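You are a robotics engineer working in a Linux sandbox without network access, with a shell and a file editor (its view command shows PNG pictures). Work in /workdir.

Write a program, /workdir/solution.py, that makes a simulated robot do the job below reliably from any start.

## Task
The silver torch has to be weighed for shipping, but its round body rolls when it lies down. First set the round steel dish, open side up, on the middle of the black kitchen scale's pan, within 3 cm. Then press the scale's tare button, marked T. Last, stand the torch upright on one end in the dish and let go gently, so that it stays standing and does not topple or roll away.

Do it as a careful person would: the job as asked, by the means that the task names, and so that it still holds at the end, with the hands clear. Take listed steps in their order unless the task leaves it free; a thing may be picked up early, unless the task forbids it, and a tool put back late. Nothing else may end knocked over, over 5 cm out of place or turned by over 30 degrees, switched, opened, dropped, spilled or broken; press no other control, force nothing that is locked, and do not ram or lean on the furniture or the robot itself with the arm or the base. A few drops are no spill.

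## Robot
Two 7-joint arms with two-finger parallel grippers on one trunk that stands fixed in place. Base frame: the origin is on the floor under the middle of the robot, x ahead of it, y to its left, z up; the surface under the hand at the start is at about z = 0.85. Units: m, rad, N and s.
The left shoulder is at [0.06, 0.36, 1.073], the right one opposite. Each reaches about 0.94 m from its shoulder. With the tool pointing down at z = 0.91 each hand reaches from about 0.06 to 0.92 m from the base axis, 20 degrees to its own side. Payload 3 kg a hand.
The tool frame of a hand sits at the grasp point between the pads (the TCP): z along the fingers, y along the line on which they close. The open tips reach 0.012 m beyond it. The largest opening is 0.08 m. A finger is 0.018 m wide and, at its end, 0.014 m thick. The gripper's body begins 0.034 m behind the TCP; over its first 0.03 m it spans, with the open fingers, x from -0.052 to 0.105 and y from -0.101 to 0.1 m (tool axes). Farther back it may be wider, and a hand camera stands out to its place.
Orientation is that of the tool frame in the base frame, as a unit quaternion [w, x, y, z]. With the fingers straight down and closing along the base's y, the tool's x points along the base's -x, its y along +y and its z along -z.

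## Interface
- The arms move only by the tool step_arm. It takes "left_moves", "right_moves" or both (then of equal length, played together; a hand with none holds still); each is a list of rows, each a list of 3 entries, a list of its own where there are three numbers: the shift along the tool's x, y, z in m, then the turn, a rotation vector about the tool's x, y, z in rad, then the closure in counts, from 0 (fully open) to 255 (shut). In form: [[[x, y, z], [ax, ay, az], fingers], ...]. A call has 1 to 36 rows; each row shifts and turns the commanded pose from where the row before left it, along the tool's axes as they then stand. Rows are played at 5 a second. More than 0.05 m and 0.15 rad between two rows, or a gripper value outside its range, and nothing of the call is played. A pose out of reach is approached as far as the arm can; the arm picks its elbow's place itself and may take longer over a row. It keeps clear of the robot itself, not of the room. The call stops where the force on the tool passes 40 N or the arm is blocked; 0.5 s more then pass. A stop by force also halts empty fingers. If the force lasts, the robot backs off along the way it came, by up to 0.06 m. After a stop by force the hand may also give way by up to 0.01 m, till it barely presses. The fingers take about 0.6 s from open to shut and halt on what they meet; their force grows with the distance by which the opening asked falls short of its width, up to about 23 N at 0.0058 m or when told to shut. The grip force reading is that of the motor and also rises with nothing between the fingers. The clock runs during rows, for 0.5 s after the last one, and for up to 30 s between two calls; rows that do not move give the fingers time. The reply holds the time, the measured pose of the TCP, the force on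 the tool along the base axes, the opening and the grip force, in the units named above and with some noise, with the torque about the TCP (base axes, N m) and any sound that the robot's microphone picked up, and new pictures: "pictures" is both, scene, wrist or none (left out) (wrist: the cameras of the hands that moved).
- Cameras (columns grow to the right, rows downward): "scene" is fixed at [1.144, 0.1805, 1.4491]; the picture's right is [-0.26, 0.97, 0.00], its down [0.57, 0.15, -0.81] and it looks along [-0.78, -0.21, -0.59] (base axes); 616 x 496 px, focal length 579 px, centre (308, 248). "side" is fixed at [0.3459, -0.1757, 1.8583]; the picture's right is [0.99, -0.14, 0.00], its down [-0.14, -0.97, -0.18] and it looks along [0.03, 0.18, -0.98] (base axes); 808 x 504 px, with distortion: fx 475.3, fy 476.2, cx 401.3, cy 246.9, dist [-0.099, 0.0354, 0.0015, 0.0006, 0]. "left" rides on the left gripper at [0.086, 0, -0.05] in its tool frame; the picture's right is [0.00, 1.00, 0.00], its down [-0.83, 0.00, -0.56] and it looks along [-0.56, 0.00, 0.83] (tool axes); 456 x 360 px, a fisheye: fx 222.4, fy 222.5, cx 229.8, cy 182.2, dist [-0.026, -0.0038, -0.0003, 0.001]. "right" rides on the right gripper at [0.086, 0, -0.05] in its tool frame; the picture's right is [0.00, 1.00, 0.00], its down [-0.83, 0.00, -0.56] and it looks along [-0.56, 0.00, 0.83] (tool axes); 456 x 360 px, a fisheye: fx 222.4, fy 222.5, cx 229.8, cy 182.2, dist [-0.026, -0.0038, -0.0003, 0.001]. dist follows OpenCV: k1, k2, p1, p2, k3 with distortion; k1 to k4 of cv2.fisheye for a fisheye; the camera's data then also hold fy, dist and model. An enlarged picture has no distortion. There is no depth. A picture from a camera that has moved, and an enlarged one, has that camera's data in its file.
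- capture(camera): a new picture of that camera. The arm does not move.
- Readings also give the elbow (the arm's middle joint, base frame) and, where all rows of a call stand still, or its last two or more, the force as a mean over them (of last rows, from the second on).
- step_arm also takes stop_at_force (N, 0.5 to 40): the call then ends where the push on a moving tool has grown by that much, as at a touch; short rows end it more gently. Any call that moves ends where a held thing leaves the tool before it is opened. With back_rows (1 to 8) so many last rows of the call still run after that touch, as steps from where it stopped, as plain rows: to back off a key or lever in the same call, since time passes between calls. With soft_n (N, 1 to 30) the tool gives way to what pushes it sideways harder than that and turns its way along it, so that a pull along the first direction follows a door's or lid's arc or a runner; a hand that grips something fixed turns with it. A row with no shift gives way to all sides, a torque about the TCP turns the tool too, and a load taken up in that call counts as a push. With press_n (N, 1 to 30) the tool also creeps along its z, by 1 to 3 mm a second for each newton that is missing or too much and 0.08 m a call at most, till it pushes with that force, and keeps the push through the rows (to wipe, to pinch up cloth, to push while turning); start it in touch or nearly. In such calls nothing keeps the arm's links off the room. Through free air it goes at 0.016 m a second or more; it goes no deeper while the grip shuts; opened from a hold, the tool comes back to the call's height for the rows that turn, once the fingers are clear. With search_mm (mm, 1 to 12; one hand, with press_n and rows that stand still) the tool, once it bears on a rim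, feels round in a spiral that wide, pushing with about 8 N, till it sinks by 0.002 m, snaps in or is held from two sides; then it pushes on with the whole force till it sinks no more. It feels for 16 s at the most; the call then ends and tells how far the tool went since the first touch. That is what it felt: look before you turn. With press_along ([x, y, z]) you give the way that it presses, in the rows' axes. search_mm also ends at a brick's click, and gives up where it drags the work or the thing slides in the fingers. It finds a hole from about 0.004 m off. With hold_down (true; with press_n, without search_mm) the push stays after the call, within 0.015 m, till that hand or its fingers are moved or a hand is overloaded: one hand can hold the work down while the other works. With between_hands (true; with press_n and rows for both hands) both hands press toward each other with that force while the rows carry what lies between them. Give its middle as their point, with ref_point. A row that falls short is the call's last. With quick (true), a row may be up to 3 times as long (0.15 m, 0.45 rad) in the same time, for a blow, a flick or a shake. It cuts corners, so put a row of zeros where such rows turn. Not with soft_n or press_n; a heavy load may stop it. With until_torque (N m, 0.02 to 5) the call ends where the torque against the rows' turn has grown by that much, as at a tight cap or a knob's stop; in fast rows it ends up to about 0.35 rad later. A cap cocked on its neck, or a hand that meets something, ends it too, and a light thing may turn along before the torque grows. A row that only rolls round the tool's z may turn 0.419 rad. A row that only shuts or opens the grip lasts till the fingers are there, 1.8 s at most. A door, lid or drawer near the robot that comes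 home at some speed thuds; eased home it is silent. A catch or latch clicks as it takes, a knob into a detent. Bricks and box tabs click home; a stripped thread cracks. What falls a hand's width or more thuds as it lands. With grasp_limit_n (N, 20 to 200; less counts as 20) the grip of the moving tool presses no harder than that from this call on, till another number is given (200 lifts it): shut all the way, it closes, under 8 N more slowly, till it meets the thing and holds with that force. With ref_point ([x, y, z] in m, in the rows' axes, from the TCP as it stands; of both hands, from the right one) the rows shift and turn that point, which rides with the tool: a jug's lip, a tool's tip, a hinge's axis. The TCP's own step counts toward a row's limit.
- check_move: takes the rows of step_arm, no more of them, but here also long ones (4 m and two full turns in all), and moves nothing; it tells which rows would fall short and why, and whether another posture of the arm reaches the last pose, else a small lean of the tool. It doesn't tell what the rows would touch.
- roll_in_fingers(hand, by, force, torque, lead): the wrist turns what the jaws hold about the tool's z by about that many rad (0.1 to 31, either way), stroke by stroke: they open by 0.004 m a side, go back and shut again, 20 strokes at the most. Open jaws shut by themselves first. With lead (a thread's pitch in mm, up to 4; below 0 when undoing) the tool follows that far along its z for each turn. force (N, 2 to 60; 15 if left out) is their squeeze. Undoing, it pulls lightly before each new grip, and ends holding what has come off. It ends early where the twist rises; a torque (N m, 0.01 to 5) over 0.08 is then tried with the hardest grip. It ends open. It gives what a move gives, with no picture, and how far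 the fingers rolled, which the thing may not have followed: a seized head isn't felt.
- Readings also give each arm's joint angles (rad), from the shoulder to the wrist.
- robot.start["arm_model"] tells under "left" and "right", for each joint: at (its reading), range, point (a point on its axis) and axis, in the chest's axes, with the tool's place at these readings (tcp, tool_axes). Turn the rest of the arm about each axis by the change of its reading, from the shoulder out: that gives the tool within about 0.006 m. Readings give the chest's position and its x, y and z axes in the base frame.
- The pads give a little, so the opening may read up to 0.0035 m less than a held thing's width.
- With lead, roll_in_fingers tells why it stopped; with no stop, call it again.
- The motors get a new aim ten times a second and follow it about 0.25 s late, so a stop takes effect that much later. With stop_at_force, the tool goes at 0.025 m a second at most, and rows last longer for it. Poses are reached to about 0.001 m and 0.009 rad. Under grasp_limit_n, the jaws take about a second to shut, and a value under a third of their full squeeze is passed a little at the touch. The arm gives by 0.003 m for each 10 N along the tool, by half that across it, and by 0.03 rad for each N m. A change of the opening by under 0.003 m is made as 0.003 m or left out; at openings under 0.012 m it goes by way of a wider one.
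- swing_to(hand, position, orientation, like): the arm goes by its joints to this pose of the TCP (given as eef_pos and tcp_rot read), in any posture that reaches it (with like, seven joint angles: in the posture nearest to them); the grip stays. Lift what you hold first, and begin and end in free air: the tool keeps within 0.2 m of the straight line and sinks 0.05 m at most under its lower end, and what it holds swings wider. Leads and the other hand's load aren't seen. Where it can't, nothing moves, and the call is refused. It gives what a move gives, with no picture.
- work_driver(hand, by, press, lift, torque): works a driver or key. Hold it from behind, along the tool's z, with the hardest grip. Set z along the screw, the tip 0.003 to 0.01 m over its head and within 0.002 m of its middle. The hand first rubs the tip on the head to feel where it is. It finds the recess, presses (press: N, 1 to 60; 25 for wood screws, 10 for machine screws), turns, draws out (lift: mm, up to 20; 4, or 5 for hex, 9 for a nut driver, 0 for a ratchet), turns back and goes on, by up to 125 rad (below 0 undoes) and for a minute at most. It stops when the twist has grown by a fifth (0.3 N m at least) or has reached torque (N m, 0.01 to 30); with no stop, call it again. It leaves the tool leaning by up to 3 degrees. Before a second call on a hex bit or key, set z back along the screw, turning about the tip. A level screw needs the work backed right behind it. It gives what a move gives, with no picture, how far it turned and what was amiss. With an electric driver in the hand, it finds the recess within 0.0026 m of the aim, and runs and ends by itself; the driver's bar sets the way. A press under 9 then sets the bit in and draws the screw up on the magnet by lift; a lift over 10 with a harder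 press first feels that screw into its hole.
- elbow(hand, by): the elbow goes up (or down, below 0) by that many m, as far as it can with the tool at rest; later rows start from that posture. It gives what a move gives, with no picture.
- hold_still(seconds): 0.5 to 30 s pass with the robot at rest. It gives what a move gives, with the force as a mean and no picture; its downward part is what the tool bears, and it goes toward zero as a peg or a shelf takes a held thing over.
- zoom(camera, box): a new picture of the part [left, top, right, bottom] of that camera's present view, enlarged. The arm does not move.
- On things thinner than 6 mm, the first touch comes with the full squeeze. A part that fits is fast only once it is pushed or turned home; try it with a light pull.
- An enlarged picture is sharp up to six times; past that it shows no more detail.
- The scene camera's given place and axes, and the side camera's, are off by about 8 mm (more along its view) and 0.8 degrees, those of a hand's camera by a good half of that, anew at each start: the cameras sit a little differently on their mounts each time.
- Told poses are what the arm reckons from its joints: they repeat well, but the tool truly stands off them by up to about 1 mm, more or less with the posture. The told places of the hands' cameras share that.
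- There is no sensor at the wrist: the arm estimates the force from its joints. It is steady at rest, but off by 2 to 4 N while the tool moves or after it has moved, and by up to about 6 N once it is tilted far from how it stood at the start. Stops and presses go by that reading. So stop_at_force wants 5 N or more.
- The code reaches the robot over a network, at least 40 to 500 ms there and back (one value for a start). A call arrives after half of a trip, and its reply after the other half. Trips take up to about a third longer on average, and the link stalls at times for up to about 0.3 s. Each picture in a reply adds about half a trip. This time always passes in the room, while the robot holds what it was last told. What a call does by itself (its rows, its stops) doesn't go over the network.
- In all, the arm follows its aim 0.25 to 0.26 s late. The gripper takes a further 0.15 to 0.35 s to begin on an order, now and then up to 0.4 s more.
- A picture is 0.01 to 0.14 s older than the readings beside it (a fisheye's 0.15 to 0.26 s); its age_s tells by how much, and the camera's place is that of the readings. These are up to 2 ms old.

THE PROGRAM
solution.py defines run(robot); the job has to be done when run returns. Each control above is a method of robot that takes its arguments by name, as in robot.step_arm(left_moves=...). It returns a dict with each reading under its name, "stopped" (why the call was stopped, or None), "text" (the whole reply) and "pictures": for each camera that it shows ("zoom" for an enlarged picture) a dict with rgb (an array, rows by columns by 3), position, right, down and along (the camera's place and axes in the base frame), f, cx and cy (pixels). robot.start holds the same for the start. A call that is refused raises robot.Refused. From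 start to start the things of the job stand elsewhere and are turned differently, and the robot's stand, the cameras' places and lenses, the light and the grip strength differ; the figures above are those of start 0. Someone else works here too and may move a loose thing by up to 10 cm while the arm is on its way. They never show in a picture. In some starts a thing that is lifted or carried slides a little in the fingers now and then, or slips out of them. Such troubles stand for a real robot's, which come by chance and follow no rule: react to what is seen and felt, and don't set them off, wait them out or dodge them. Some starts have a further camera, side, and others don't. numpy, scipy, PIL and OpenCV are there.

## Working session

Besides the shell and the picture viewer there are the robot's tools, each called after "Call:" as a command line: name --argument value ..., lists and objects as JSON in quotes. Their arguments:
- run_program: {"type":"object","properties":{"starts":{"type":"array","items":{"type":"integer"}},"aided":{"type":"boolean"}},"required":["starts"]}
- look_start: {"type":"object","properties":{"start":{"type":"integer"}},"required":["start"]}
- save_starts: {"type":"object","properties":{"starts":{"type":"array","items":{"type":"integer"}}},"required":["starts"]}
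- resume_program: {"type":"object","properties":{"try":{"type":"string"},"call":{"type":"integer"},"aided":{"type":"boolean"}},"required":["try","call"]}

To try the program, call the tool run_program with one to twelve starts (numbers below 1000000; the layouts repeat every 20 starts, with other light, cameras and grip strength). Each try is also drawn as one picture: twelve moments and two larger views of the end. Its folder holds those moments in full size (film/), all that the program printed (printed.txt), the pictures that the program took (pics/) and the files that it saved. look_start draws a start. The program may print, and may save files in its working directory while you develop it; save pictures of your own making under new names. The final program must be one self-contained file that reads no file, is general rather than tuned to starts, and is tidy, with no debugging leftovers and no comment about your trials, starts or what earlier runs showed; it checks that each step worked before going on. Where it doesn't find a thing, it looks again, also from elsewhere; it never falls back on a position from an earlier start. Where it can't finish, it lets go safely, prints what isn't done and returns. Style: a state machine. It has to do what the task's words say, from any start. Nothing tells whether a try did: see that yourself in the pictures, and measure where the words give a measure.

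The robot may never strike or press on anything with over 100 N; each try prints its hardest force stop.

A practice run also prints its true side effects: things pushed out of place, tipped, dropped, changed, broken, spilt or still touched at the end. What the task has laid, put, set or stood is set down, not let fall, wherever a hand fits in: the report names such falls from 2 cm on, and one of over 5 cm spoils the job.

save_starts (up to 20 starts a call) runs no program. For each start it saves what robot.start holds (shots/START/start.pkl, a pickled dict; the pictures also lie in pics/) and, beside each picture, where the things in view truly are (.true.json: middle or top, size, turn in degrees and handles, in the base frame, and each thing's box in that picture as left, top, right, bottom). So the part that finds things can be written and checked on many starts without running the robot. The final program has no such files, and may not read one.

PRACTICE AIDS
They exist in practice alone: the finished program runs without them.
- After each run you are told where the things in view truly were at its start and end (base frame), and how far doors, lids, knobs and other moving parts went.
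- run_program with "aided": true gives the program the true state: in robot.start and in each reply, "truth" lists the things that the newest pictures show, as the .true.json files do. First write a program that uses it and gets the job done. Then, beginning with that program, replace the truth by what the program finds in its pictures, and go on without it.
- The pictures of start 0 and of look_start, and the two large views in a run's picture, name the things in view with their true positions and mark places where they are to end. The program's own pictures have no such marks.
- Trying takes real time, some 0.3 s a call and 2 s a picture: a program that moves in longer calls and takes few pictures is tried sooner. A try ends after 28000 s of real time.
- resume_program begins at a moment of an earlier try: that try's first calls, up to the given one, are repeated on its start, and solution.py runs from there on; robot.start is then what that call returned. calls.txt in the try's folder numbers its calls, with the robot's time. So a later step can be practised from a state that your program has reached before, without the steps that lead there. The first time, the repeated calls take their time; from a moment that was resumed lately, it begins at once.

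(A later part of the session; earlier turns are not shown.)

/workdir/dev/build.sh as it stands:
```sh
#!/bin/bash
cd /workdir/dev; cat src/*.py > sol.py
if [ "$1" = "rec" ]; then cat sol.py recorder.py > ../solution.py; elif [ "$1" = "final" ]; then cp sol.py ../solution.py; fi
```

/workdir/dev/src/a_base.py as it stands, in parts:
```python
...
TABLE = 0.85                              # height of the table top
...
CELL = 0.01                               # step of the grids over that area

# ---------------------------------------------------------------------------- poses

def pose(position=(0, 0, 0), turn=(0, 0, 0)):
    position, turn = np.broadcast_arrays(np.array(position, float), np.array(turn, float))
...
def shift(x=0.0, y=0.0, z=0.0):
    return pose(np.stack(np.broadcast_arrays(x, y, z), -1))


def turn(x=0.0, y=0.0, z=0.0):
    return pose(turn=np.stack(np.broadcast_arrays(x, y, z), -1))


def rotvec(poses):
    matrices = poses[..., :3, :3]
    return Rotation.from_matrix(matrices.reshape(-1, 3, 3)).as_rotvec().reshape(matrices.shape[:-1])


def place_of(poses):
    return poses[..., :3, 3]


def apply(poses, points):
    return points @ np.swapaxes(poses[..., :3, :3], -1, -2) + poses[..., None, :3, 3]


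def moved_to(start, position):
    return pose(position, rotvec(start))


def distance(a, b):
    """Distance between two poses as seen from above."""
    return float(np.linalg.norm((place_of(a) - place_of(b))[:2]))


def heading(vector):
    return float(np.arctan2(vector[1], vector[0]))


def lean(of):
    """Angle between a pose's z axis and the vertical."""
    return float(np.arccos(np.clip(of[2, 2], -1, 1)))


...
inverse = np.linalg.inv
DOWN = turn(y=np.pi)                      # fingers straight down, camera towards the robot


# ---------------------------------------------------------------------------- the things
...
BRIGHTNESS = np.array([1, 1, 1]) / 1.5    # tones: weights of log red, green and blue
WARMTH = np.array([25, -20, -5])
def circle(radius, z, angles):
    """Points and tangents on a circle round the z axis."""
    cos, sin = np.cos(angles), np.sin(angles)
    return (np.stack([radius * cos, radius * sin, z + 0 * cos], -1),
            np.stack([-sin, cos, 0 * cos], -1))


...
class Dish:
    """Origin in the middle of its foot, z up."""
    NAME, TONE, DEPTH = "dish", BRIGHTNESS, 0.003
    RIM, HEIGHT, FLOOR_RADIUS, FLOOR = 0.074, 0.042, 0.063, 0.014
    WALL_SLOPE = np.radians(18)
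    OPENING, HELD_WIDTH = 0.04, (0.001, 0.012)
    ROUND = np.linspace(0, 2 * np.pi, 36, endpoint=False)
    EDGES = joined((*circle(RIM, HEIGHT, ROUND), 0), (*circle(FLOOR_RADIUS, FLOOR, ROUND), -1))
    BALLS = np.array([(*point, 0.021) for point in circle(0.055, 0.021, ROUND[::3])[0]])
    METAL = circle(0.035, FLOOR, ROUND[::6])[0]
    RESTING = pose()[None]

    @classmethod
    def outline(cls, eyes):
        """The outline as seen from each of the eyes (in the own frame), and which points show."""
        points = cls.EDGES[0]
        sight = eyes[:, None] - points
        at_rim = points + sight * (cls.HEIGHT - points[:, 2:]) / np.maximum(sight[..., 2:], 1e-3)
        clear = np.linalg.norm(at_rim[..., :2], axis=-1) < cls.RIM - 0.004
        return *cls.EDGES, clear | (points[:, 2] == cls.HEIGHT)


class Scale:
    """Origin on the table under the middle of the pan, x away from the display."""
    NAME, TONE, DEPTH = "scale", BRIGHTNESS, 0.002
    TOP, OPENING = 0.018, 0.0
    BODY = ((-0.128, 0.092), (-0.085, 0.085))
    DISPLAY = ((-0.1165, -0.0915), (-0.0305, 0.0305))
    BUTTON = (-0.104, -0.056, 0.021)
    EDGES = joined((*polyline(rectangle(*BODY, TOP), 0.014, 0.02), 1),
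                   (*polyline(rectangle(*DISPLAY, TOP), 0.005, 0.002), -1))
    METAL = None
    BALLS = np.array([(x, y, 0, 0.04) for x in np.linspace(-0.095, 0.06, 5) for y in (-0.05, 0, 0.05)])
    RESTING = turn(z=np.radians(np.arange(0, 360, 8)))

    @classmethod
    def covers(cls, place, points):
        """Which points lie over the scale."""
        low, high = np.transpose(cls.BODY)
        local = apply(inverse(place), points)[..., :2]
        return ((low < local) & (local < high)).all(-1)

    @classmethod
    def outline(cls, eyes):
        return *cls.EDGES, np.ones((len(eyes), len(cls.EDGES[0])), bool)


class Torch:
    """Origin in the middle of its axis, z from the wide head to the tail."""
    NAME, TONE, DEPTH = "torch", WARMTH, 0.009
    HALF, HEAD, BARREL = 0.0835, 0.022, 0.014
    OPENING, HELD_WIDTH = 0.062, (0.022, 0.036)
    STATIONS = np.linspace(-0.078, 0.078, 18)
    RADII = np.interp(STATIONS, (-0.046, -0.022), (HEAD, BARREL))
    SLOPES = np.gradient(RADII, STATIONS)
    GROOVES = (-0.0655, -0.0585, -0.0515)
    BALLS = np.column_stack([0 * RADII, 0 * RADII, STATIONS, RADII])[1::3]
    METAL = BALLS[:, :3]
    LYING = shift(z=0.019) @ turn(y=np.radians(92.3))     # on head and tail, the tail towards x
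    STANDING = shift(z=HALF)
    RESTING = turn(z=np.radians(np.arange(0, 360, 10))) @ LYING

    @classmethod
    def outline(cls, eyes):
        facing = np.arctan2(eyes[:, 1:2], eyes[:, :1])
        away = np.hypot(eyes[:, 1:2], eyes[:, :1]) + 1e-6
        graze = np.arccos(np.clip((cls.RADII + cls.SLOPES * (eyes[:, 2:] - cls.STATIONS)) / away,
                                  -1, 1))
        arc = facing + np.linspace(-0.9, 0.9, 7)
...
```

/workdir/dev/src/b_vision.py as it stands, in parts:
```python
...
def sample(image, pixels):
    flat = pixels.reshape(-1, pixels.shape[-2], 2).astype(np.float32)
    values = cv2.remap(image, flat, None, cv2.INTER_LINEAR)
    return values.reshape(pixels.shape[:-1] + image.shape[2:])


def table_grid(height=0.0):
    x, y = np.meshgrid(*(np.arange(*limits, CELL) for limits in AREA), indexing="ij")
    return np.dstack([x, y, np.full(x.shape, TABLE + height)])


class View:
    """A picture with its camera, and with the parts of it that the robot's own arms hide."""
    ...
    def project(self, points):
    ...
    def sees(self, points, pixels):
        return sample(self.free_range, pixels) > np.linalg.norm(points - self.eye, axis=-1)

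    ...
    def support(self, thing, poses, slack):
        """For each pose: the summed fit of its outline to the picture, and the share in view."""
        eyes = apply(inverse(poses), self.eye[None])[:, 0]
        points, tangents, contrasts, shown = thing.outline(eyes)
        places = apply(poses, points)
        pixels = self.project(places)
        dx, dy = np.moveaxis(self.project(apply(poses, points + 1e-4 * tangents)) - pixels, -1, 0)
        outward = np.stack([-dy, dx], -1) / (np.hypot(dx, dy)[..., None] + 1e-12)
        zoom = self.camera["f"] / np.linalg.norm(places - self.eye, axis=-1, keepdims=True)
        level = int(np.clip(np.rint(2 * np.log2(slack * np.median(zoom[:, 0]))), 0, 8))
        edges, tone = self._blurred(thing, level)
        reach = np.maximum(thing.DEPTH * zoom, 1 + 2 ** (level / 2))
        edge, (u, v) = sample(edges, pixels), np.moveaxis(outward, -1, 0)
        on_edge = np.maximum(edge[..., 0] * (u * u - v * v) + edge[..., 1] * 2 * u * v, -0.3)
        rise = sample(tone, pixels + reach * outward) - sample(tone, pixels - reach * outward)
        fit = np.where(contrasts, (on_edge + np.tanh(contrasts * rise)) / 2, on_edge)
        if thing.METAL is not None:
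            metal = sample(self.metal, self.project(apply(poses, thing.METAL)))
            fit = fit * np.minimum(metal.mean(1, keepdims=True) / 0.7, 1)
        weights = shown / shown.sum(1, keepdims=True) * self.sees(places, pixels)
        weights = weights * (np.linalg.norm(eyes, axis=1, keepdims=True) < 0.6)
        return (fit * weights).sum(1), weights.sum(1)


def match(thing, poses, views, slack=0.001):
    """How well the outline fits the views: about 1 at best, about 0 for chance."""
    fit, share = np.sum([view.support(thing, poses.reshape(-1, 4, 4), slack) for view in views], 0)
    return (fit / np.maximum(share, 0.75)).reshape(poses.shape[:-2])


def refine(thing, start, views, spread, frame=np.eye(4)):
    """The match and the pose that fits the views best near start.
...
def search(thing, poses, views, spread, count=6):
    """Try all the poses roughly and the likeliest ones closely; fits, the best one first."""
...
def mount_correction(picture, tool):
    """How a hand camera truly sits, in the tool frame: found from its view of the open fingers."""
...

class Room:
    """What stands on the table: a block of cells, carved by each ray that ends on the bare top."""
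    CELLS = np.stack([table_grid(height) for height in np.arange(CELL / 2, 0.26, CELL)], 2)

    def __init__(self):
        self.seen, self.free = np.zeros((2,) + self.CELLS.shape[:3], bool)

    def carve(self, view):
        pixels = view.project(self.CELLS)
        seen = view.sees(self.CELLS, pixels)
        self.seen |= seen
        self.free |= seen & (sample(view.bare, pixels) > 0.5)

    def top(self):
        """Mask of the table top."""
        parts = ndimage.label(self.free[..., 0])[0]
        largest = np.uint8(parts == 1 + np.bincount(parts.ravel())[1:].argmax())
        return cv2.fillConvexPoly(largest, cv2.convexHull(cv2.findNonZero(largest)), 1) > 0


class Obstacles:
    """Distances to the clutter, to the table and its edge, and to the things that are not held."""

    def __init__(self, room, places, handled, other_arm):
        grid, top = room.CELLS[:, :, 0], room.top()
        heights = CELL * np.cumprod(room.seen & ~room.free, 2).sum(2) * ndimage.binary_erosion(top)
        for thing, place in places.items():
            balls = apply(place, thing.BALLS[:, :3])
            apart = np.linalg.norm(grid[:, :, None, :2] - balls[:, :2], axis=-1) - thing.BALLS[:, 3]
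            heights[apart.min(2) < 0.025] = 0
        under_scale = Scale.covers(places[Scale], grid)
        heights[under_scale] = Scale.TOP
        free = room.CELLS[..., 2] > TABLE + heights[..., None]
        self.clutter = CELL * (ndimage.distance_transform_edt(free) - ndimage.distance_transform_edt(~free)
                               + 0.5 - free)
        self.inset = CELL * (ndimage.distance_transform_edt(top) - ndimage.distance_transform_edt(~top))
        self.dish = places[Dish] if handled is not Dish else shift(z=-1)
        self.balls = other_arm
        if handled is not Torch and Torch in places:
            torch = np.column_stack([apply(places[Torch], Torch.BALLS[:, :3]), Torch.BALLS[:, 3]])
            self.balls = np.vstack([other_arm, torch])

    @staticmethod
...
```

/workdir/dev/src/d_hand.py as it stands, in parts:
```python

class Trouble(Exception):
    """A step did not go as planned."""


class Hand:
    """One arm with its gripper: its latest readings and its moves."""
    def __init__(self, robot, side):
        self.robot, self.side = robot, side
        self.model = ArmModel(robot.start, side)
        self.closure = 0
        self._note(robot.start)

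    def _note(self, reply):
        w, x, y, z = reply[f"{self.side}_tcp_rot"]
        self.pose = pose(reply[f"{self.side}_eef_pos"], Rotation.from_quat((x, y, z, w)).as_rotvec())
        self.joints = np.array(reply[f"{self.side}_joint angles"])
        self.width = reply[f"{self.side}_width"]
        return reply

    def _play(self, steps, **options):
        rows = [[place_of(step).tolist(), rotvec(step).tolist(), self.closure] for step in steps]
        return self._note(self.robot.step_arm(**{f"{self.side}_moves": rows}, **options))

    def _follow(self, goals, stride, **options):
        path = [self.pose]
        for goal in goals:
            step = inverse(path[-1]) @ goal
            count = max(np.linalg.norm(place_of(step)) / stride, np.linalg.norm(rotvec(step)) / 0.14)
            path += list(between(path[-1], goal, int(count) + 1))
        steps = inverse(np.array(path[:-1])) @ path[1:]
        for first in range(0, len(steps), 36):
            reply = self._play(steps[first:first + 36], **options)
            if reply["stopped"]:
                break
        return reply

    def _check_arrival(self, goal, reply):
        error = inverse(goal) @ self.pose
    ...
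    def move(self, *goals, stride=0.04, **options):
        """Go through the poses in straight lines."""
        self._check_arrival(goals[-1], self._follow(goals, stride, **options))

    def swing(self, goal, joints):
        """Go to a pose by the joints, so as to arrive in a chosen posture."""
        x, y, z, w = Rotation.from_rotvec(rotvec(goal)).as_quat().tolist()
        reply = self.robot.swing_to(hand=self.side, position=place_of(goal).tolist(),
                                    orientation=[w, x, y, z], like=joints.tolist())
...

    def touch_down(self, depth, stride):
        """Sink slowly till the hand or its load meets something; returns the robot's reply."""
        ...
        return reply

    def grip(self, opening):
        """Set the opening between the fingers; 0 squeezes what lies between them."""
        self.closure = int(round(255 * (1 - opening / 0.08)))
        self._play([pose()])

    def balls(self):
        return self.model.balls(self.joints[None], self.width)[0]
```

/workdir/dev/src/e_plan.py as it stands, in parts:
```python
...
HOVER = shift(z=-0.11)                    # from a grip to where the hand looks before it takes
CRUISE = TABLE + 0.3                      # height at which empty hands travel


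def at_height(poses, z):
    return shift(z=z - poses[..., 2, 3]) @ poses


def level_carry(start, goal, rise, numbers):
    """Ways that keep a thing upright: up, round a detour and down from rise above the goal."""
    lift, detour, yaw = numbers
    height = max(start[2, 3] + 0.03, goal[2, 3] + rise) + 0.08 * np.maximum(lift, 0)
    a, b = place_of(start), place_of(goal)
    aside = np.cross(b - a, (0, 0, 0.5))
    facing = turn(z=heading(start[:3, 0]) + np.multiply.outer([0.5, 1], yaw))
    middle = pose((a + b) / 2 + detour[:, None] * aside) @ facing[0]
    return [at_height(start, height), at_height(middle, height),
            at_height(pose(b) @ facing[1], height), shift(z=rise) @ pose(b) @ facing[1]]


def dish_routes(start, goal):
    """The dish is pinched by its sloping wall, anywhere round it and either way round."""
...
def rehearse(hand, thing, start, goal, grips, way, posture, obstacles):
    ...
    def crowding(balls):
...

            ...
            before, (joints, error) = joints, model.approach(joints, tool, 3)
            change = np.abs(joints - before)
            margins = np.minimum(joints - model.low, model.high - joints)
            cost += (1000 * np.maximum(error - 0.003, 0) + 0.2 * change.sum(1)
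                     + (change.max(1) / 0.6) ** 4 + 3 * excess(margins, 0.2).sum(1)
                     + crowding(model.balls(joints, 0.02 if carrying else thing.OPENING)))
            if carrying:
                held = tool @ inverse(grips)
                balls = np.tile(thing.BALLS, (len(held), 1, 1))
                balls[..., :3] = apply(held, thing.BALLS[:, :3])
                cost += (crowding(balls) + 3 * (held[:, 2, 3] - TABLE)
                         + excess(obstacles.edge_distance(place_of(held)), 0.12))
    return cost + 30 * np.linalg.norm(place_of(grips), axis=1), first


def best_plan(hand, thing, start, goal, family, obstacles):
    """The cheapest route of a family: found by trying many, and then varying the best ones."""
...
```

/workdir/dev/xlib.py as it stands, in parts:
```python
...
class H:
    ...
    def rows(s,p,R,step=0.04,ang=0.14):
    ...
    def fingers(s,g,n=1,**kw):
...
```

```bash
cd /workdir/dev; python - <<'E'
b=open('src/b_vision.py').read()
b=b.replace("        weights = weights * (np.linalg.norm(eyes, axis=1, keepdims=True) < 0.6)\n","        weights = weights * (zoom[:, :1, 0] > 370)        # smaller than that, anything matches\n")
i=b.index('class Room'); j=b.index('class Obstacles')
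b=b[:i]+'''def count_glyphs(view, scale):
    """How many characters the scale's display shows."""
    (x0, x1), (y0, y1) = Scale.DISPLAY
    x, y = np.meshgrid(np.arange(x0 + 0.002, x1 - 0.002, 0.00025),
                       np.arange(y0 + 0.002, y1 - 0.002, 0.00025), indexing="ij")
    points = apply(scale, np.dstack([x, y, np.full(x.shape, Scale.TOP)]))
    light = sample(view.log, view.project(points)).mean(2)
    parts, count = ndimage.label(light < np.percentile(light, 70) - 0.4)
    return sum(1 for rows, columns in ndimage.find_objects(parts)
               if rows.stop - rows.start > 24 and 0 < columns.start and columns.stop < x.shape[1])


class Room:
    """What stands on the table: a block of cells, carved by each ray that ends on the bare top."""
    CELLS = np.stack([table_grid(height) for height in np.arange(CELL / 2, 0.26, CELL)], 2)

    def __init__(self):
        self.carvings = collections.deque(maxlen=10)

    def carve(self, view):
        pixels = view.project(self.CELLS)
        seen = view.sees(self.CELLS, pixels)
        self.carvings.append((seen, seen & (sample(view.bare, pixels) > 0.5)))

    def relief(self):
        """Mask of the table top, and an upper bound for the heights of what stands on it."""
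        seen, free = np.any(self.carvings, 0)
        parts = ndimage.label(free[..., 0])[0]
        top = np.uint8(parts == 1 + np.bincount(parts.ravel(), minlength=2)[1:].argmax())
        if not top.any():
            raise Trouble("the table is not in view")
        top = cv2.fillConvexPoly(top, cv2.convexHull(cv2.findNonZero(top)), 1) > 0
        return top, CELL * np.cumprod(seen & ~free, 2).sum(2) * ndimage.binary_erosion(top)


def signed_distance(inside):
    return CELL * (ndimage.distance_transform_edt(inside) - ndimage.distance_transform_edt(~inside)
                   + 0.5 - inside)


'''+b[j:]
i=b.index('        grid, top = room'); j=b.index('        self.dish = places')
b=b[:i]+'''        grid, (top, heights) = table_grid(), room.relief()
        for thing, place in places.items():
            balls = placed(place, thing.BALLS)
            apart = np.linalg.norm(grid[:, :, None, :2] - balls[:, :2], axis=-1) - balls[:, 3]
            heights[apart.min(2) < 0.025] = 0
        heights[Scale.covers(places[Scale], grid)] = Scale.TOP
        self.clutter = signed_distance(Room.CELLS[..., 2] > TABLE + heights[..., None])
        self.inset = signed_distance(top)
'''+b[j:]
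b=b.replace('''        if handled is not Torch and Torch in places:
            torch = np.column_stack([apply(places[Torch], Torch.BALLS[:, :3]), Torch.BALLS[:, 3]])
            self.balls = np.vstack([other_arm, torch])
''','''        if handled is not Torch:
            self.balls = np.vstack([other_arm, placed(places[Torch], Torch.BALLS)])
''')
open('src/b_vision.py','w').write(b)

a=open('src/a_base.py').read()
a=a.replace('''def moved_to(''','''def placed(poses, balls):
    """Balls (x, y, z, radius) carried along by poses."""
    centres = apply(poses, balls[:, :3])
    return np.concatenate([centres, np.broadcast_to(balls[:, 3:], centres[..., :1].shape)], -1)


def at_height(poses, z):
    return shift(z=z - poses[..., 2, 3]) @ poses


def moved_to(''')
a=a.replace('''

# ---------------------------------------------------------------------------- poses''','''CRUISE = TABLE + 0.3                      # height at which empty hands travel


class Trouble(Exception):
    """A step did not go as planned."""


# ---------------------------------------------------------------------------- poses''')
a=a.replace("DOWN = turn(y=np.pi)                      # fingers straight down, camera towards the robot\n","DOWN = turn(y=np.pi)                      # fingers straight down, camera towards the robot\nHOVER = shift(z=-0.11)                    # from a grip back to where the hand looks at the thing\n")
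a=a.replace('NAME, TONE, DEPTH = "dish", BRIGHTNESS, 0.003','NAME, TONE, DEPTH, SURE = "dish", BRIGHTNESS, 0.003, 0.45').replace('NAME, TONE, DEPTH = "scale", BRIGHTNESS, 0.002','NAME, TONE, DEPTH, SURE = "scale", BRIGHTNESS, 0.002, 0.55').replace('NAME, TONE, DEPTH = "torch", WARMTH, 0.009','NAME, TONE, DEPTH, SURE = "torch", WARMTH, 0.009, 0.42')
open('src/a_base.py','w').write(a)

e=open('src/e_plan.py').read()
i=e.index('HOVER = '); j=e.index('def level_carry')
e=e[:i]+'\n\n'+e[j:]
e=e.replace('''                balls = np.tile(thing.BALLS, (len(held), 1, 1))
                balls[..., :3] = apply(held, thing.BALLS[:, :3])
                cost += (crowding(balls) + 3''','''                cost += (crowding(placed(held, thing.BALLS)) + 3''').replace("cost + 30 * np","cost + 100 * np")
open('src/e_plan.py','w').write(e)

d=open('src/d_hand.py').read()
d=d.replace('''class Trouble(Exception):
    """A step did not go as planned."""


''','')
d=d.replace('''        self.closure = 0
        self._note(robot.start)
''','''        self.closure = 0
        self.trail = []                   # the poses passed since the fingers last moved
        self.mount = (0, np.eye(4))       # match and correction of the camera's mount
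        self._note(robot.start)
''')
d=d.replace('''            if reply["stopped"]:
                break
        return reply
''','''            if reply["stopped"]:
                break
        self.trail += path[:np.abs(path - self.pose).sum((1, 2)).argmin() + 1]
        return reply
''')
d=d.replace('''        self._play([pose()])

''','''        self._play([pose()])
        self.trail = []

    def posture(self, goal):
        """Joint angles for a pose, like those that the arm had at first."""
        return self.model.approach(self.model.zero[None], goal[None], 20)[0][0]

    def withdraw(self):
        """Back out of whatever lies between the fingers, and rise above the things."""
        if self.pose[2, 3] < CRUISE - 0.1:
            self._follow([self.pose @ HOVER], 0.03)
        if self.pose[2, 3] < CRUISE - 0.01:
            self._follow([at_height(self.pose, CRUISE + 0.06)], 0.04)

    def go_to(self, goal):
        """Take the empty hand to a high pose, and open it."""
        self.withdraw()
        if np.abs(self.posture(goal) - self.joints).max() > 0.15:
            self.swing(goal, self.posture(goal))
        if self.closure:
            self.grip(0.08)

    def station(self, x, y, z):
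        """A pose on the hand's own side of the robot."""
        return shift(x, y * self.model.sign, z) @ DOWN

''')
open('src/d_hand.py','w').write(d)
E
cat > src/f_sight.py <<'E'


# ---------------------------------------------------------------------------- finding the things

class Sight:
    """Takes pictures with the hand cameras and keeps track of where the things are."""
    FLAT = (0.005, 0.005, 0, 0, 0, 0.06)              # spreads for refine()
    FREE = (0.005, 0.005, 0.006, 0.08, 0.08, 0.06)

    def __init__(self, robot, hands):
        self.robot, self.hands = robot, hands
        self.room, self.places = Room(), {}
        for hand in hands:
            self._wide_view(hand, robot.start["pictures"][hand.side])

    def _view(self, hand, picture):
        balls = np.vstack([each.balls() for each in self.hands])
        return View(picture, balls, hand.pose @ hand.mount[1] @ inverse(hand.pose))

    def _wide_view(self, hand, picture):
        if hand.width > 0.079:
            hand.mount = max(hand.mount, mount_correction(picture, hand.pose), key=lambda m: m[0])
        view = self._view(hand, picture)
        self.room.carve(view)
        return view

    def look(self, hand):
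        return self._wide_view(hand, self.robot.capture(camera=hand.side)["pictures"][hand.side])

    def enlarge(self, views, point, radius):
        """An enlarged picture round a point, from the hand that sees it best. views: by hand."""
        ring = point + circle(radius, 0, Dish.ROUND)[0][None]

        def merit(hand):
            view = views[hand]
            return view.sees(ring, view.project(ring)).mean() / np.linalg.norm(point - view.eye)

        hand = max(views, key=merit)
        view = views[hand]
        half = np.clip(radius * view.camera["f"] / np.linalg.norm(point - view.eye), 25, 150)
        centre = np.clip(view.project(point), half, np.array(view.rgb.shape[1::-1]) - half)
        box = [int(value) for value in (*(centre - half), *(centre + half))]
        return self._view(hand, self.robot.zoom(camera=hand.side, box=box)["pictures"]["zoom"])

    def _spots(self, thing, views, near, radius):
        """Points on the table, scale or dish at which the thing might rest."""
        grid = table_grid()
        if near is None:
            pixels = [view.project(grid) for view in views]
            bare = np.any([view.sees(grid, at) & (sample(view.bare, at) > 0.5)
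                           for view, at in zip(views, pixels)], 0)
            taken = ndimage.binary_fill_holes(~bare & self.room.relief()[0])
            spots = grid[ndimage.binary_dilation(taken, iterations=2)]
        else:
            spots = grid[np.linalg.norm(grid[..., :2] - place_of(near)[:2], axis=-1) < radius]
        if thing is not Scale:
            spots[Scale.covers(self.places[Scale], spots), 2] += Scale.TOP
        if thing is Torch:
            dish = place_of(self.places[Dish])
            inside = np.linalg.norm(spots[:, :2] - dish[:2], axis=1) < Dish.FLOOR_RADIUS
            spots[inside, 2] = dish[2] + Dish.FLOOR
        return pose(spots)

    def _fits(self, thing, views, near=None, radius=None):
        """Fits of the thing in the poses in which it usually rests, the best one first."""
        spots = self._spots(thing, views, near, radius)
        poses = (spots[:, None] @ thing.RESTING).reshape(-1, 4, 4)
        return search(thing, poses, views, self.FLAT, 6 if near is None else 4)

    def track(self, thing, views, near, radius):
        """Look for the thing round a pose, also tilted or propped up; says whether it is there."""
        score, place = self._fits(thing, views, near, radius)[0]
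        if thing is not Scale:
            loose = refine(thing, place, views, self.FREE)
            if loose[0] > score + 0.1:
                score, place = loose
        print("track", thing.NAME, round(score, 2), np.round(place_of(place), 3), round(lean(place), 2))
        if score > thing.SURE:
            self.places[thing] = place
        return score > thing.SURE

    def find(self, thing, views):
        """Search the whole table, and make sure of the find in an enlarged picture."""
        tried = []
        for score, place in self._fits(thing, list(views.values())):
            print("find", thing.NAME, round(score, 2), np.round(place_of(place), 3))
            if len(tried) < 4 and all(distance(place, other) > 0.04 for other in tried):
                tried.append(place)
                if self.track(thing, [self.enlarge(views, place_of(place), 0.16)], place, 0.05):
                    return
        raise Trouble(f"the {thing.NAME} was not found")
E
cat > src/g_job.py <<'E'


# ---------------------------------------------------------------------------- the job

Task = collections.namedtuple("Task", "thing goal family")


class Job:
    """The state machine. Each state is a method that returns the next state."""
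    LOOKOUTS = ((0.40, 0.25, 1.17), (0.52, 0.17, 1.19), (0.36, 0.38, 1.16), (0.64, 0.30, 1.2))
    PARKING = (0.35, 0.5, 1.2)
    MOST_ROUNDS = 24

    def __init__(self, robot):
        self.robot = robot
        self.hands = [Hand(robot, side) for side in ("left", "right")]
        self.sight = Sight(robot, self.hands)
        self.places = self.sight.places
        self.hand = self.hands[0]         # the hand at work
        self.task = self.plan = None
        self.settled = set()              # the things that a hand has set down at their goals
        self.presses = self.clicks = 0    # of the tare button, since the dish was set down
        self.tared = False
        self.rounds = self.failed_surveys = 0

    def run(self):
        state = self.survey
        while state:
            print("--", state.__name__)
            try:
                state = state()
            except (Trouble, self.robot.Refused) as trouble:
                print(f"Setback in {state.__name__}: {trouble}")
                self.rounds += 1
                state = self.recover if self.rounds < self.MOST_ROUNDS else self.give_up

    # ------------------------------------------------------------------------ what is done

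    def pan(self):
        return self.places[Scale] @ shift(z=Scale.TOP)

    def dish_done(self):
        return (Dish in self.settled and lean(self.places[Dish]) < 0.1
                and distance(self.places[Dish], self.pan()) < (0.027 if self.tared else 0.018))

    def torch_done(self):
        return (Torch in self.settled and lean(self.places[Torch]) < 0.12
                and distance(self.places[Torch], self.places[Dish]) < Dish.FLOOR_RADIUS - Torch.HEAD)

    def holding(self):
        if self.task is None or self.task.goal is None or self.hand.closure < 255:
            return False
        least, most = self.task.thing.HELD_WIDTH
        return least < self.hand.width < most

    # ------------------------------------------------------------------------ states

    def survey(self):
        """Look over the table with both hands; after a failure, from somewhere else."""
        lookout = self.LOOKOUTS[self.failed_surveys % len(self.LOOKOUTS)]
        self.failed_surveys += 1
        for hand in sorted(self.hands, key=lambda each: each is not self.hand):
            hand.go_to(hand.station(*lookout))
        views = {hand: self.sight.look(hand) for hand in self.hands}
        for thing in (Scale, Dish, Torch):
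            self.sight.find(thing, views)
        self.failed_surveys -= 1
        display = apply(self.places[Scale], np.array([[*np.mean(Scale.DISPLAY, 1), Scale.TOP]]))[0]
        glyphs = count_glyphs(self.sight.enlarge(views, display, 0.05), self.places[Scale])
        print("glyphs", glyphs)
        if self.presses and not self.tared:
            self.tared = glyphs == len("0g") or self.clicks > 1
        return self.choose

    def choose(self):
        """Pick the first step that is not done yet."""
        dish, torch = self.places[Dish], self.places[Torch]
        if self.dish_done() and self.tared and self.torch_done():
            return self.finish
        self.rounds += 1
        if self.rounds >= self.MOST_ROUNDS:
            return self.give_up
        torch_routes = standing_torch_routes if lean(torch) < 0.4 else lying_torch_routes
        if not self.dish_done():
            self.task = Task(Dish, self.pan(), dish_routes(dish, self.pan()))
        elif not self.tared:
            self.task = Task(Scale, None, button_routes)
        else:
            goal = pose(place_of(dish)) @ shift(z=Dish.FLOOR) @ Torch.STANDING
            self.task = Task(Torch, goal, torch_routes(torch, goal))
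        return self.approach

    def approach(self):
        """Plan the step, bring the better hand over the thing and see that it is still there."""
        thing, goal, family = self.task
        start, plans = self.places[thing], []
        for hand, other in (self.hands, self.hands[::-1]):
            parked = other.model.balls(other.posture(other.station(*self.PARKING))[None], 0.08)[0]
            obstacles = Obstacles(self.sight.room, self.places, thing, parked[[1, 3, 5, 9, 10, 22, 27]])
            plans.append((best_plan(hand, thing, start, goal, family, obstacles), other))
        self.plan, other = min(plans, key=lambda entry: entry[0].cost)
        print("plan", [round(p.cost, 1) for p, _ in plans], self.plan.joints.round(1), place_of(self.plan.grip).round(3),
              [(*place_of(w).round(2).tolist(), round(np.degrees(heading(w[:3, 0] + w[:3, 2])))) for w in self.plan.way[-3:]])
        self.hand = hand = self.plan.hand
        other.go_to(other.station(*self.PARKING))
        hand.withdraw()
        hover = start @ self.plan.grip @ HOVER
        hand.swing(at_height(hover, CRUISE), self.plan.joints)
        hand.move(hover)
        if not self.sight.track(thing, [self.sight.look(hand)], start, 0.12):
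            raise Trouble(f"the {thing.NAME} is no longer there")
        if thing.change(start, self.places[thing]) > 0.02:
            print(f"The {thing.NAME} has moved.")
            return self.choose
        self.places[thing] = thing.aligned(self.places[thing], start)
        return self.press if thing is Scale else self.take

    def take(self):
        thing, hand = self.task.thing, self.hand
        grasp = self.places[thing] @ self.plan.grip
        hand.grip(thing.OPENING)
        hand.move(grasp @ shift(z=-0.045))
        hand.move(grasp, stride=0.005, stop_at_force=8)
        self.settled.discard(thing)
        if thing is Dish:
            self.tared, self.presses, self.clicks = False, 0, 0
        hand.grip(0)
        if not self.holding():
            raise Trouble(f"the fingers missed the {thing.NAME}")
        return self.carry

    def carry(self):
        """Bring the thing over its goal, and make up for any sliding in the fingers."""
        thing, hand, grip, way = self.task.thing, self.hand, self.plan.grip, self.plan.way
        for steps in (way[:-1], way[-1:]):
            hand.move(*[step @ grip for step in steps], stride=0.03)
            if not self.holding():
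                raise Trouble(f"the {thing.NAME} has slipped out")
            expected, views = hand.pose @ inverse(grip), [self.sight.look(hand)]
            score, seen = refine(thing, expected, views, (0.006, 0.002, 0.004, 0.03, 0.12, 0.02), hand.pose)
            print("held", round(score, 2), round(float(match(thing, expected, views)), 2), (place_of(inverse(hand.pose) @ seen) - place_of(inverse(grip))).round(4), rotvec(inverse(hand.pose) @ seen @ grip).round(2))
            if score > max(thing.SURE, match(thing, expected, views) + 0.15):
                grip = inverse(seen) @ hand.pose
        self.plan = self.plan._replace(grip=grip)
        return self.set_down

    def set_down(self):
        """Lower the thing till it is felt to stand, and only then let go."""
        thing, hand = self.task.thing, self.hand
        resting = at_height(self.plan.way[-1], self.task.goal[2, 3]) @ self.plan.grip
        hand.move(self.plan.way[-1] @ self.plan.grip)
        hand.move(shift(z=0.012) @ resting, stride=0.005, stop_at_force=8)
        hand.touch_down(0.026, 0.0015)
        print("touch", round(hand.pose[2, 3] - resting[2, 3], 4))
        if not self.holding():
            raise Trouble(f"the {thing.NAME} has slipped out")
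        hand.grip(thing.OPENING if thing is Dish else 0.08)
        self.settled.add(thing)
        return self.survey

    def press(self):
        """Press the tare button with shut fingers; the next survey reads the display."""
        hand = self.hand
        hand.grip(0)
        hand.move(shift(z=0.01) @ self.places[Scale] @ self.plan.grip, stride=0.02)
        reply = hand.touch_down(0.018, 0.001)
        print("press", round(hand.pose[2, 3], 4), "click" in reply["text"])
        self.presses += 1
        self.clicks += "click" in reply["text"]
        return self.survey

    def recover(self):
        """Put back what is still held, free the fingers and look again."""
        self.let_go()
        return self.survey

    def let_go(self):
        hand = self.hand
        if self.holding() and hand.trail:
            low = shift(z=0.02) @ hand.trail[0]
            hand.move(*[step for step in hand.trail[::-1] if step[2, 3] > low[2, 3]], low, stride=0.03)
            hand.touch_down(0.035, 0.0015)
        if self.task and self.task.goal is not None and hand.closure == 255:
            hand.grip(self.task.thing.OPENING)

    def finish(self):
        print("Done: the dish is on the pan, the scale is tared and the torch stands in the dish.")

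    def give_up(self):
        try:
            self.let_go()
            self.hand.withdraw()
        except (Trouble, self.robot.Refused) as trouble:
            print(f"The hand could not be brought clear: {trouble}")
        steps = (("dish on the pan", self.dish_done()), ("tare", self.tared),
                 ("torch standing in the dish", self.torch_done()))
        print("Not done:", ", ".join(name for name, done in steps if not done))


def run(robot):
    Job(robot).run()
E
python - <<'E'
g=open('/workdir/dev/src/g_job.py').read()
g=g.replace('''        if thing.change(start, self.places[thing]) > 0.02:
''','''        self.places[thing] = spun_like(thing, self.places[thing], start)
        change = inverse(start) @ self.places[thing]
        if np.linalg.norm(place_of(change)) > 0.02 or np.linalg.norm(rotvec(change)) > 0.2:
''').replace('''        self.places[thing] = thing.aligned(self.places[thing], start)
''','')
open('/workdir/dev/src/g_job.py','w').write(g)
f=open('/workdir/dev/src/f_sight.py').read()
f=f.replace('''class Sight:''','''def spun_like(thing, place, other):
    """A round thing looks the same however it is spun about its axis: spin it to match other."""
    if thing is Scale:
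        return place
    return place @ turn(z=heading((inverse(place) @ other)[:3, 0]))


class Sight:''')
open('/workdir/dev/src/f_sight.py','w').write(f)
a=open('/workdir/dev/src/a_base.py').read()
a=a.replace("    RESTING = turn(z=np.radians(np.arange(0, 360, 10))) @ LYING","    RESTING = np.array([*turn(z=np.radians(np.arange(0, 360, 10))) @ LYING, STANDING])")
open('/workdir/dev/src/a_base.py','w').write(a)
E
./build.sh rec; python -c "import sol"
```

```text
(no output)
```

Call:
run_program --starts '[41,45]' --aided true

```text
start 41: the program ran to its end; ended at 615 s after 213 calls; force stops 0; side effects: none; picture: runs/008_start41/film.png
truly, at the start (base frame, m): steel parts dish middle [0.408, 0.068, 0.871], turned 135.0 degrees; kitchen scale pan top [0.678, 0.181, 0.868], turned -87.0 degrees; kitchen scale tare button middle [0.577, 0.12, 0.869], slid to -0.0 (shut 0.0, open 0.002); torch middle [0.411, -0.248, 0.872], turned -174.0 degrees; parts dish top [0.408, 0.068, 0.864], turned 135.0 degrees; lid middle [0.59, -0.41, 1.06], turned -70.0 degrees; ink pad middle [0.64, -0.09, 0.858], turned -94.0 degrees; rubber stamp middle [0.58, 0.01, 0.889], turned -82.0 degrees; index card middle [0.58, -0.27, 0.851], turned -85.0 degrees; kitchen scale middle [0.66, 0.18, 0.859], turned -87.0 degrees; pencil middle [0.823, -0.067, 0.927], turned -90.0 degrees; pen middle [0.64, 0.32, 0.855], turned -10.0 degrees; water bottle middle [0.59, -0.41, 0.956], turned -70.0 degrees; pencil middle [0.837, -0.067, 0.927], turned -90.0 degrees; pen pot middle [0.83, -0.05, 0.899], turned -90.0 degrees; grey laptop right key middle [0.675, 0.473, 0.873], slid to -0.0 (shut 0.0, open 0.002)
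truly, at the end (base frame, m): steel parts dish middle [0.68, 0.177, 0.889], turned 179.0 degrees; kitchen scale pan top [0.678, 0.181, 0.868], turned -87.0 degrees; kitchen scale tare button middle [0.577, 0.12, 0.869], slid to -0.0 (shut 0.0, open 0.002); torch middle [0.394, -0.251, 0.872], turned -174.0 degrees; parts dish top [0.68, 0.177, 0.882], turned 179.0 degrees; lid middle [0.59, -0.41, 1.06], turned -70.0 degrees; water bottle middle [0.59, -0.41, 0.956], turned -70.0 degrees; index card middle [0.58, -0.27, 0.851], turned -85.0 degrees; pen middle [0.64, 0.32, 0.855], turned -10.0 degrees; kitchen scale middle [0.66, 0.18, 0.859], turned -87.0 degrees; ink pad middle [0.64, -0.09, 0.858], turned -94.0 degrees; rubber stamp middle [0.58, 0.01, 0.889], turned -82.0 degrees
truly, parts that move: kitchen scale tare button slides from 0 (shut) to 2 (open) mm: -0 at the start, -0 to 1.5 on the way, -0 at the end; grey laptop right key slides from 0 (shut) to 2 (open) mm: -0 at the start, -0 to -0 on the way, -0 at the end; grey laptop end key slides from 0 (shut) to 2 (open) mm: -0 at the start, -0 to -0 on the way, -0 at the end; grey laptop pgdn key slides from 0 (shut) to 2 (open) mm: -0 at the start, -0 to -0 on the way, -0 at the end; grey laptop pgup key slides from 0 (shut) to 2 (open) mm: -0 at the start, -0 to -0 on the way, -0 at the end; right cupboard left door turns from 0 (shut) to 100 (open) degrees: 0 at the start, 0 to 0 on the way, 0 at the end; grey laptop home key slides from 0 (shut) to 2 (open) mm: -0 at the start, -0 to -0 on the way, -0 at the end; grey laptop delete key slides from 0 (shut) to 2 (open) mm: -0 at the start, -0 to -0 on the way, -0 at the end
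72] 0.01
find torch 0.47 [0.45  0.628 0.869]
track torch 0.44 [0.417 0.632 0.869] 1.61
glyphs 2
-- choose
-- approach
plan [np.float64(25.6), np.float64(4462.2)] [ 1.1 -0.9 -1.2  2.  -0.8  1.8 -3.1] [-0.001  0.     0.015] [(0.46, 0.13, 0.92, 48), (0.46, 0.13, 1.01, 48), (0.67, 0.17, 1.01, 48)]
track torch 0.4 [0.438 0.649 0.869] 1.61
Setback in approach: the torch is no longer there
-- recover
-- survey
find scale 0.61 [0.672 0.176 0.85 ]
track scale 0.69 [0.675 0.178 0.85 ] 0.0
find dish 0.67 [0.673 0.173 0.868]
track dish 0.78 [0.671 0.175 0.872] 0.01
find torch 0.46 [0.42  0.632 0.869]
track torch 0.44 [0.417 0.633 0.869] 1.61
glyphs 2
-- choose
-- approach
plan [np.float64(25.6), np.float64(4506.4)] [ 1.1 -0.9 -1.2  2.  -0.8  1.8 -3.2] [-0.001  0.     0.015] [(0.46, 0.13, 0.92, 48), (0.46, 0.13, 1.01, 48), (0.67, 0.18, 1.01, 48)]
track torch 0.39 [0.436 0.649 0.869] 1.61
Setback in approach: the torch is no longer there
-- recover
-- survey
find scale 0.59 [0.673 0.175 0.85 ]
track scale 0.7 [0.676 0.177 0.85 ] 0.0
find dish 0.66 [0.674 0.173 0.868]
track dish 0.73 [0.676 0.174 0.868] 0.0
find torch 0.48 [0.45  0.626 0.869]
track torch 0.44 [0.418 0.63  0.869] 1.61
glyphs 2
-- choose
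-- approach
plan [np.float64(43.9), np.float64(4282.3)] [ 1.1 -0.9 -1.2  2.  -0.8  1.8 -3.1] [-0.001  0.     0.015] [(0.45, 0.2, 0.96, 61), (0.45, 0.2, 1.05, 61), (0.68, 0.17, 1.01, 61)]
track torch 0.38 [0.438 0.65  0.869] 1.61
Setback in approach: the torch is no longer there
-- recover
-- survey
find scale 0.59 [0.673 0.175 0.85 ]
track scale 0.69 [0.676 0.177 0.85 ] 0.0
find dish 0.69 [0.673 0.173 0.868]
track dish 0.7 [0.676 0.174 0.868] 0.0
find torch 0.47 [0.452 0.625 0.869]
track torch 0.44 [0.418 0.631 0.869] 1.61
glyphs 2
-- choose
-- approach
plan [np.float64(44.9), np.float64(4240.3)] [ 1.1 -0.9 -1.2  2.  -0.8  1.8 -3.2] [-0.001  0.     0.015] [(0.48, 0.14, 0.91, 6), (0.48, 0.14, 1.01, 6), (0.68, 0.17, 1.01, 6)]
track torch 0.39 [0.438 0.649 0.869] 1.61
Setback in approach: the torch is no longer there
-- recover
-- survey
find scale 0.6 [0.673 0.176 0.85 ]
track scale 0.69 [0.676 0.177 0.85 ] 0.0
find dish 0.62 [0.673 0.174 0.868]
track dish 0.71 [0.676 0.173 0.868] 0.0
find torch 0.47 [0.45  0.627 0.869]
track torch 0.34 [0.411 0.63  0.869] 1.61
find torch 0.44 [0.419 0.63  0.869]
find torch 0.39 [0.466 0.627 0.869]
find torch 0.37 [0.371 0.638 0.869]
track torch 0.43 [0.404 0.632 0.869] 1.61
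glyphs 2
-- choose
-- give_up
Not done: torch standing in the dish

start 45: the program ran to its end; ended at 603 s after 208 calls; force stops 0; side effects: none; picture: runs/008_start45/film.png
truly, at the start (base frame, m): steel parts dish middle [0.418, 0.325, 0.871], turned -55.0 degrees; kitchen scale pan top [0.678, 0.181, 0.868], turned -87.0 degrees; kitchen scale tare button middle [0.577, 0.12, 0.869], slid to -0.0 (shut 0.0, open 0.002); torch middle [0.401, -0.07, 0.872], turned -22.0 degrees; parts dish top [0.418, 0.325, 0.864], turned -55.0 degrees; rubber stamp middle [0.58, 0.01, 0.889], turned -82.0 degrees; grey laptop right key middle [0.675, 0.473, 0.873], slid to -0.0 (shut 0.0, open 0.002); grey laptop down key middle [0.675, 0.491, 0.873], slid to -0.0 (shut 0.0, open 0.002); ink pad middle [0.64, -0.09, 0.858], turned -94.0 degrees; grey laptop end key middle [0.693, 0.473, 0.873], slid to -0.0 (shut 0.0, open 0.002); grey laptop up key middle [0.674, 0.509, 0.873], slid to -0.0 (shut 0.0, open 0.002); pen middle [0.64, 0.32, 0.855], turned -10.0 degrees; grey laptop left key middle [0.674, 0.526, 0.873], slid to -0.0 (shut 0.0, open 0.002); grey laptop shift key middle [0.692, 0.507, 0.873], slid to -0.0 (shut 0.0, open 0.002); grey laptop pgdn key middle [0.71, 0.473, 0.873], slid to -0.0 (shut 0.0, open 0.002); grey laptop ctrl key middle [0.674, 0.544, 0.873], slid to -0.0 (shut 0.0, open 0.002)
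truly, at the end (base frame, m): steel parts dish middle [0.677, 0.184, 0.889], turned -57.0 degrees; kitchen scale pan top [0.678, 0.181, 0.868], turned -87.0 degrees; kitchen scale tare button middle [0.577, 0.12, 0.869], slid to -0.0 (shut 0.0, open 0.002); torch middle [0.401, -0.07, 0.872], turned -22.0 degrees; parts dish top [0.677, 0.184, 0.882], turned -57.0 degrees; lid middle [0.59, -0.41, 1.06], turned -70.0 degrees; water bottle middle [0.59, -0.41, 0.956], turned -70.0 degrees; demo flyer middle [0.435, 0.57, 0.85], its own corners [[0.351, 0.473, 0.85], [0.498, 0.458, 0.85], [0.52, 0.667, 0.85], [0.373, 0.682, 0.85]], 100% lying open; grey laptop space key middle [0.673, 0.622, 0.873], slid to -0.0 (shut 0.0, open 0.002); grey laptop alt key middle [0.673, 0.682, 0.873], slid to -0.0 (shut 0.0, open 0.002); grey laptop menu key middle [0.673, 0.7, 0.873], slid to -0.0 (shut 0.0, open 0.002); grey laptop fn key middle [0.673, 0.718, 0.873], slid to -0.0 (shut 0.0, open 0.002); grey laptop alt key middle [0.674, 0.562, 0.873], slid to -0.0 (shut 0.0, open 0.002); grey laptop C key middle [0.691, 0.665, 0.873], slid to -0.0 (shut 0.0, open 0.002); grey laptop ctrl key middle [0.672, 0.738, 0.873], slid to -0.0 (shut 0.0, open 0.002); grey laptop X key middle [0.691, 0.682, 0.873], slid to -0.0 (shut 0.0, open 0.002)
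truly, parts that move: kitchen scale tare button slides from 0 (shut) to 2 (open) mm: -0 at the start, -0 to 1.4 on the way, -0 at the end; grey laptop right key slides from 0 (shut) to 2 (open) mm: -0 at the start, -0 to -0 on the way, -0 at the end; grey laptop down key slides from 0 (shut) to 2 (open) mm: -0 at the start, -0 to -0 on the way, -0 at the end; grey laptop end key slides from 0 (shut) to 2 (open) mm: -0 at the start, -0 to -0 on the way, -0 at the end; grey laptop up key slides from 0 (shut) to 2 (open) mm: -0 at the start, -0 to -0 on the way, -0 at the end; grey laptop left key slides from 0 (shut) to 2 (open) mm: -0 at the start, -0 to -0 on the way, -0 at the end; grey laptop shift key slides from 0 (shut) to 2 (open) mm: -0 at the start, -0 to -0 on the way, -0 at the end; grey laptop pgdn key slides from 0 (shut) to 2 (open) mm: -0 at the start, -0 to -0 on the way, -0 at the end
, 18), (0.48, 0.19, 1.05, 18), (0.68, 0.19, 1.01, 18)]
track torch 0.35 [0.439 0.65  0.869] 1.61
Setback in approach: the torch is no longer there
-- recover
-- survey
find scale 0.74 [0.675 0.185 0.85 ]
track scale 0.67 [0.678 0.187 0.85 ] 0.0
find dish 0.59 [0.672 0.19  0.868]
track dish 0.66 [0.676 0.19  0.868] 0.0
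find torch 0.45 [0.413 0.643 0.869]
track torch 0.47 [0.413 0.643 0.869] 1.61
glyphs 2
-- choose
-- approach
plan [np.float64(58.6), np.float64(4345.0)] [ 0.7 -0.5 -1.1  2.  -0.5  1.5 -3.4] [-0.001  0.     0.015] [(0.46, 0.17, 0.95, 16), (0.46, 0.17, 1.04, 16), (0.68, 0.19, 1.01, 16)]
track torch 0.35 [0.501 0.578 0.869] 1.61
Setback in approach: the torch is no longer there
-- recover
-- survey
find scale 0.75 [0.676 0.184 0.85 ]
track scale 0.67 [0.678 0.186 0.85 ] 0.0
find dish 0.55 [0.672 0.189 0.868]
track dish 0.66 [0.677 0.189 0.868] 0.0
find torch 0.42 [0.399 0.645 0.869]
track torch 0.48 [0.414 0.644 0.869] 1.61
glyphs 2
-- choose
-- approach
plan [np.float64(69.8), np.float64(4665.6)] [ 0.8 -0.5 -1.2  2.  -0.5  1.6 -3.4] [-0.001  0.     0.016] [(0.5, 0.18, 0.96, 9), (0.5, 0.18, 1.05, 9), (0.68, 0.19, 1.01, 9)]
track torch 0.36 [0.439 0.651 0.869] 1.61
Setback in approach: the torch is no longer there
-- recover
-- survey
find scale 0.77 [0.676 0.186 0.85 ]
track scale 0.67 [0.678 0.187 0.85 ] 0.0
find dish 0.63 [0.672 0.191 0.868]
track dish 0.68 [0.677 0.189 0.868] 0.0
find torch 0.44 [0.413 0.644 0.869]
track torch 0.41 [0.438 0.642 0.869] 1.61
find torch 0.43 [0.447 0.64  0.869]
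find torch 0.36 [0.372 0.65  0.869]
track torch 0.48 [0.414 0.645 0.869] 1.61
glyphs 2
-- choose
-- approach
plan [np.float64(61.5), np.float64(4619.3)] [ 0.8 -0.5 -1.2  2.  -0.5  1.6 -3.4] [-0.001  0.     0.015] [(0.45, 0.2, 0.94, 3), (0.45, 0.2, 1.03, 3), (0.68, 0.19, 1.01, 3)]
track torch 0.37 [0.439 0.65  0.869] 1.61
Setback in approach: the torch is no longer there
-- recover
-- survey
find scale 0.75 [0.676 0.186 0.85 ]
track scale 0.64 [0.678 0.187 0.85 ] 0.0
find dish 0.63 [0.672 0.19  0.868]
track dish 0.65 [0.675 0.19  0.868] 0.0
find torch 0.45 [0.413 0.643 0.869]
track torch 0.47 [0.413 0.644 0.869] 1.61
glyphs 2
-- choose
-- approach
plan [np.float64(63.9), np.float64(4544.7)] [ 0.8 -0.5 -1.1  2.  -0.5  1.5 -3.4] [-0.001  0.     0.015] [(0.47, 0.19, 0.93, 7), (0.47, 0.19, 1.02, 7), (0.68, 0.19, 1.01, 7)]
track torch 0.35 [0.439 0.651 0.869] 1.61
Setback in approach: the torch is no longer there
-- give_up
Not done: torch standing in the dish
```

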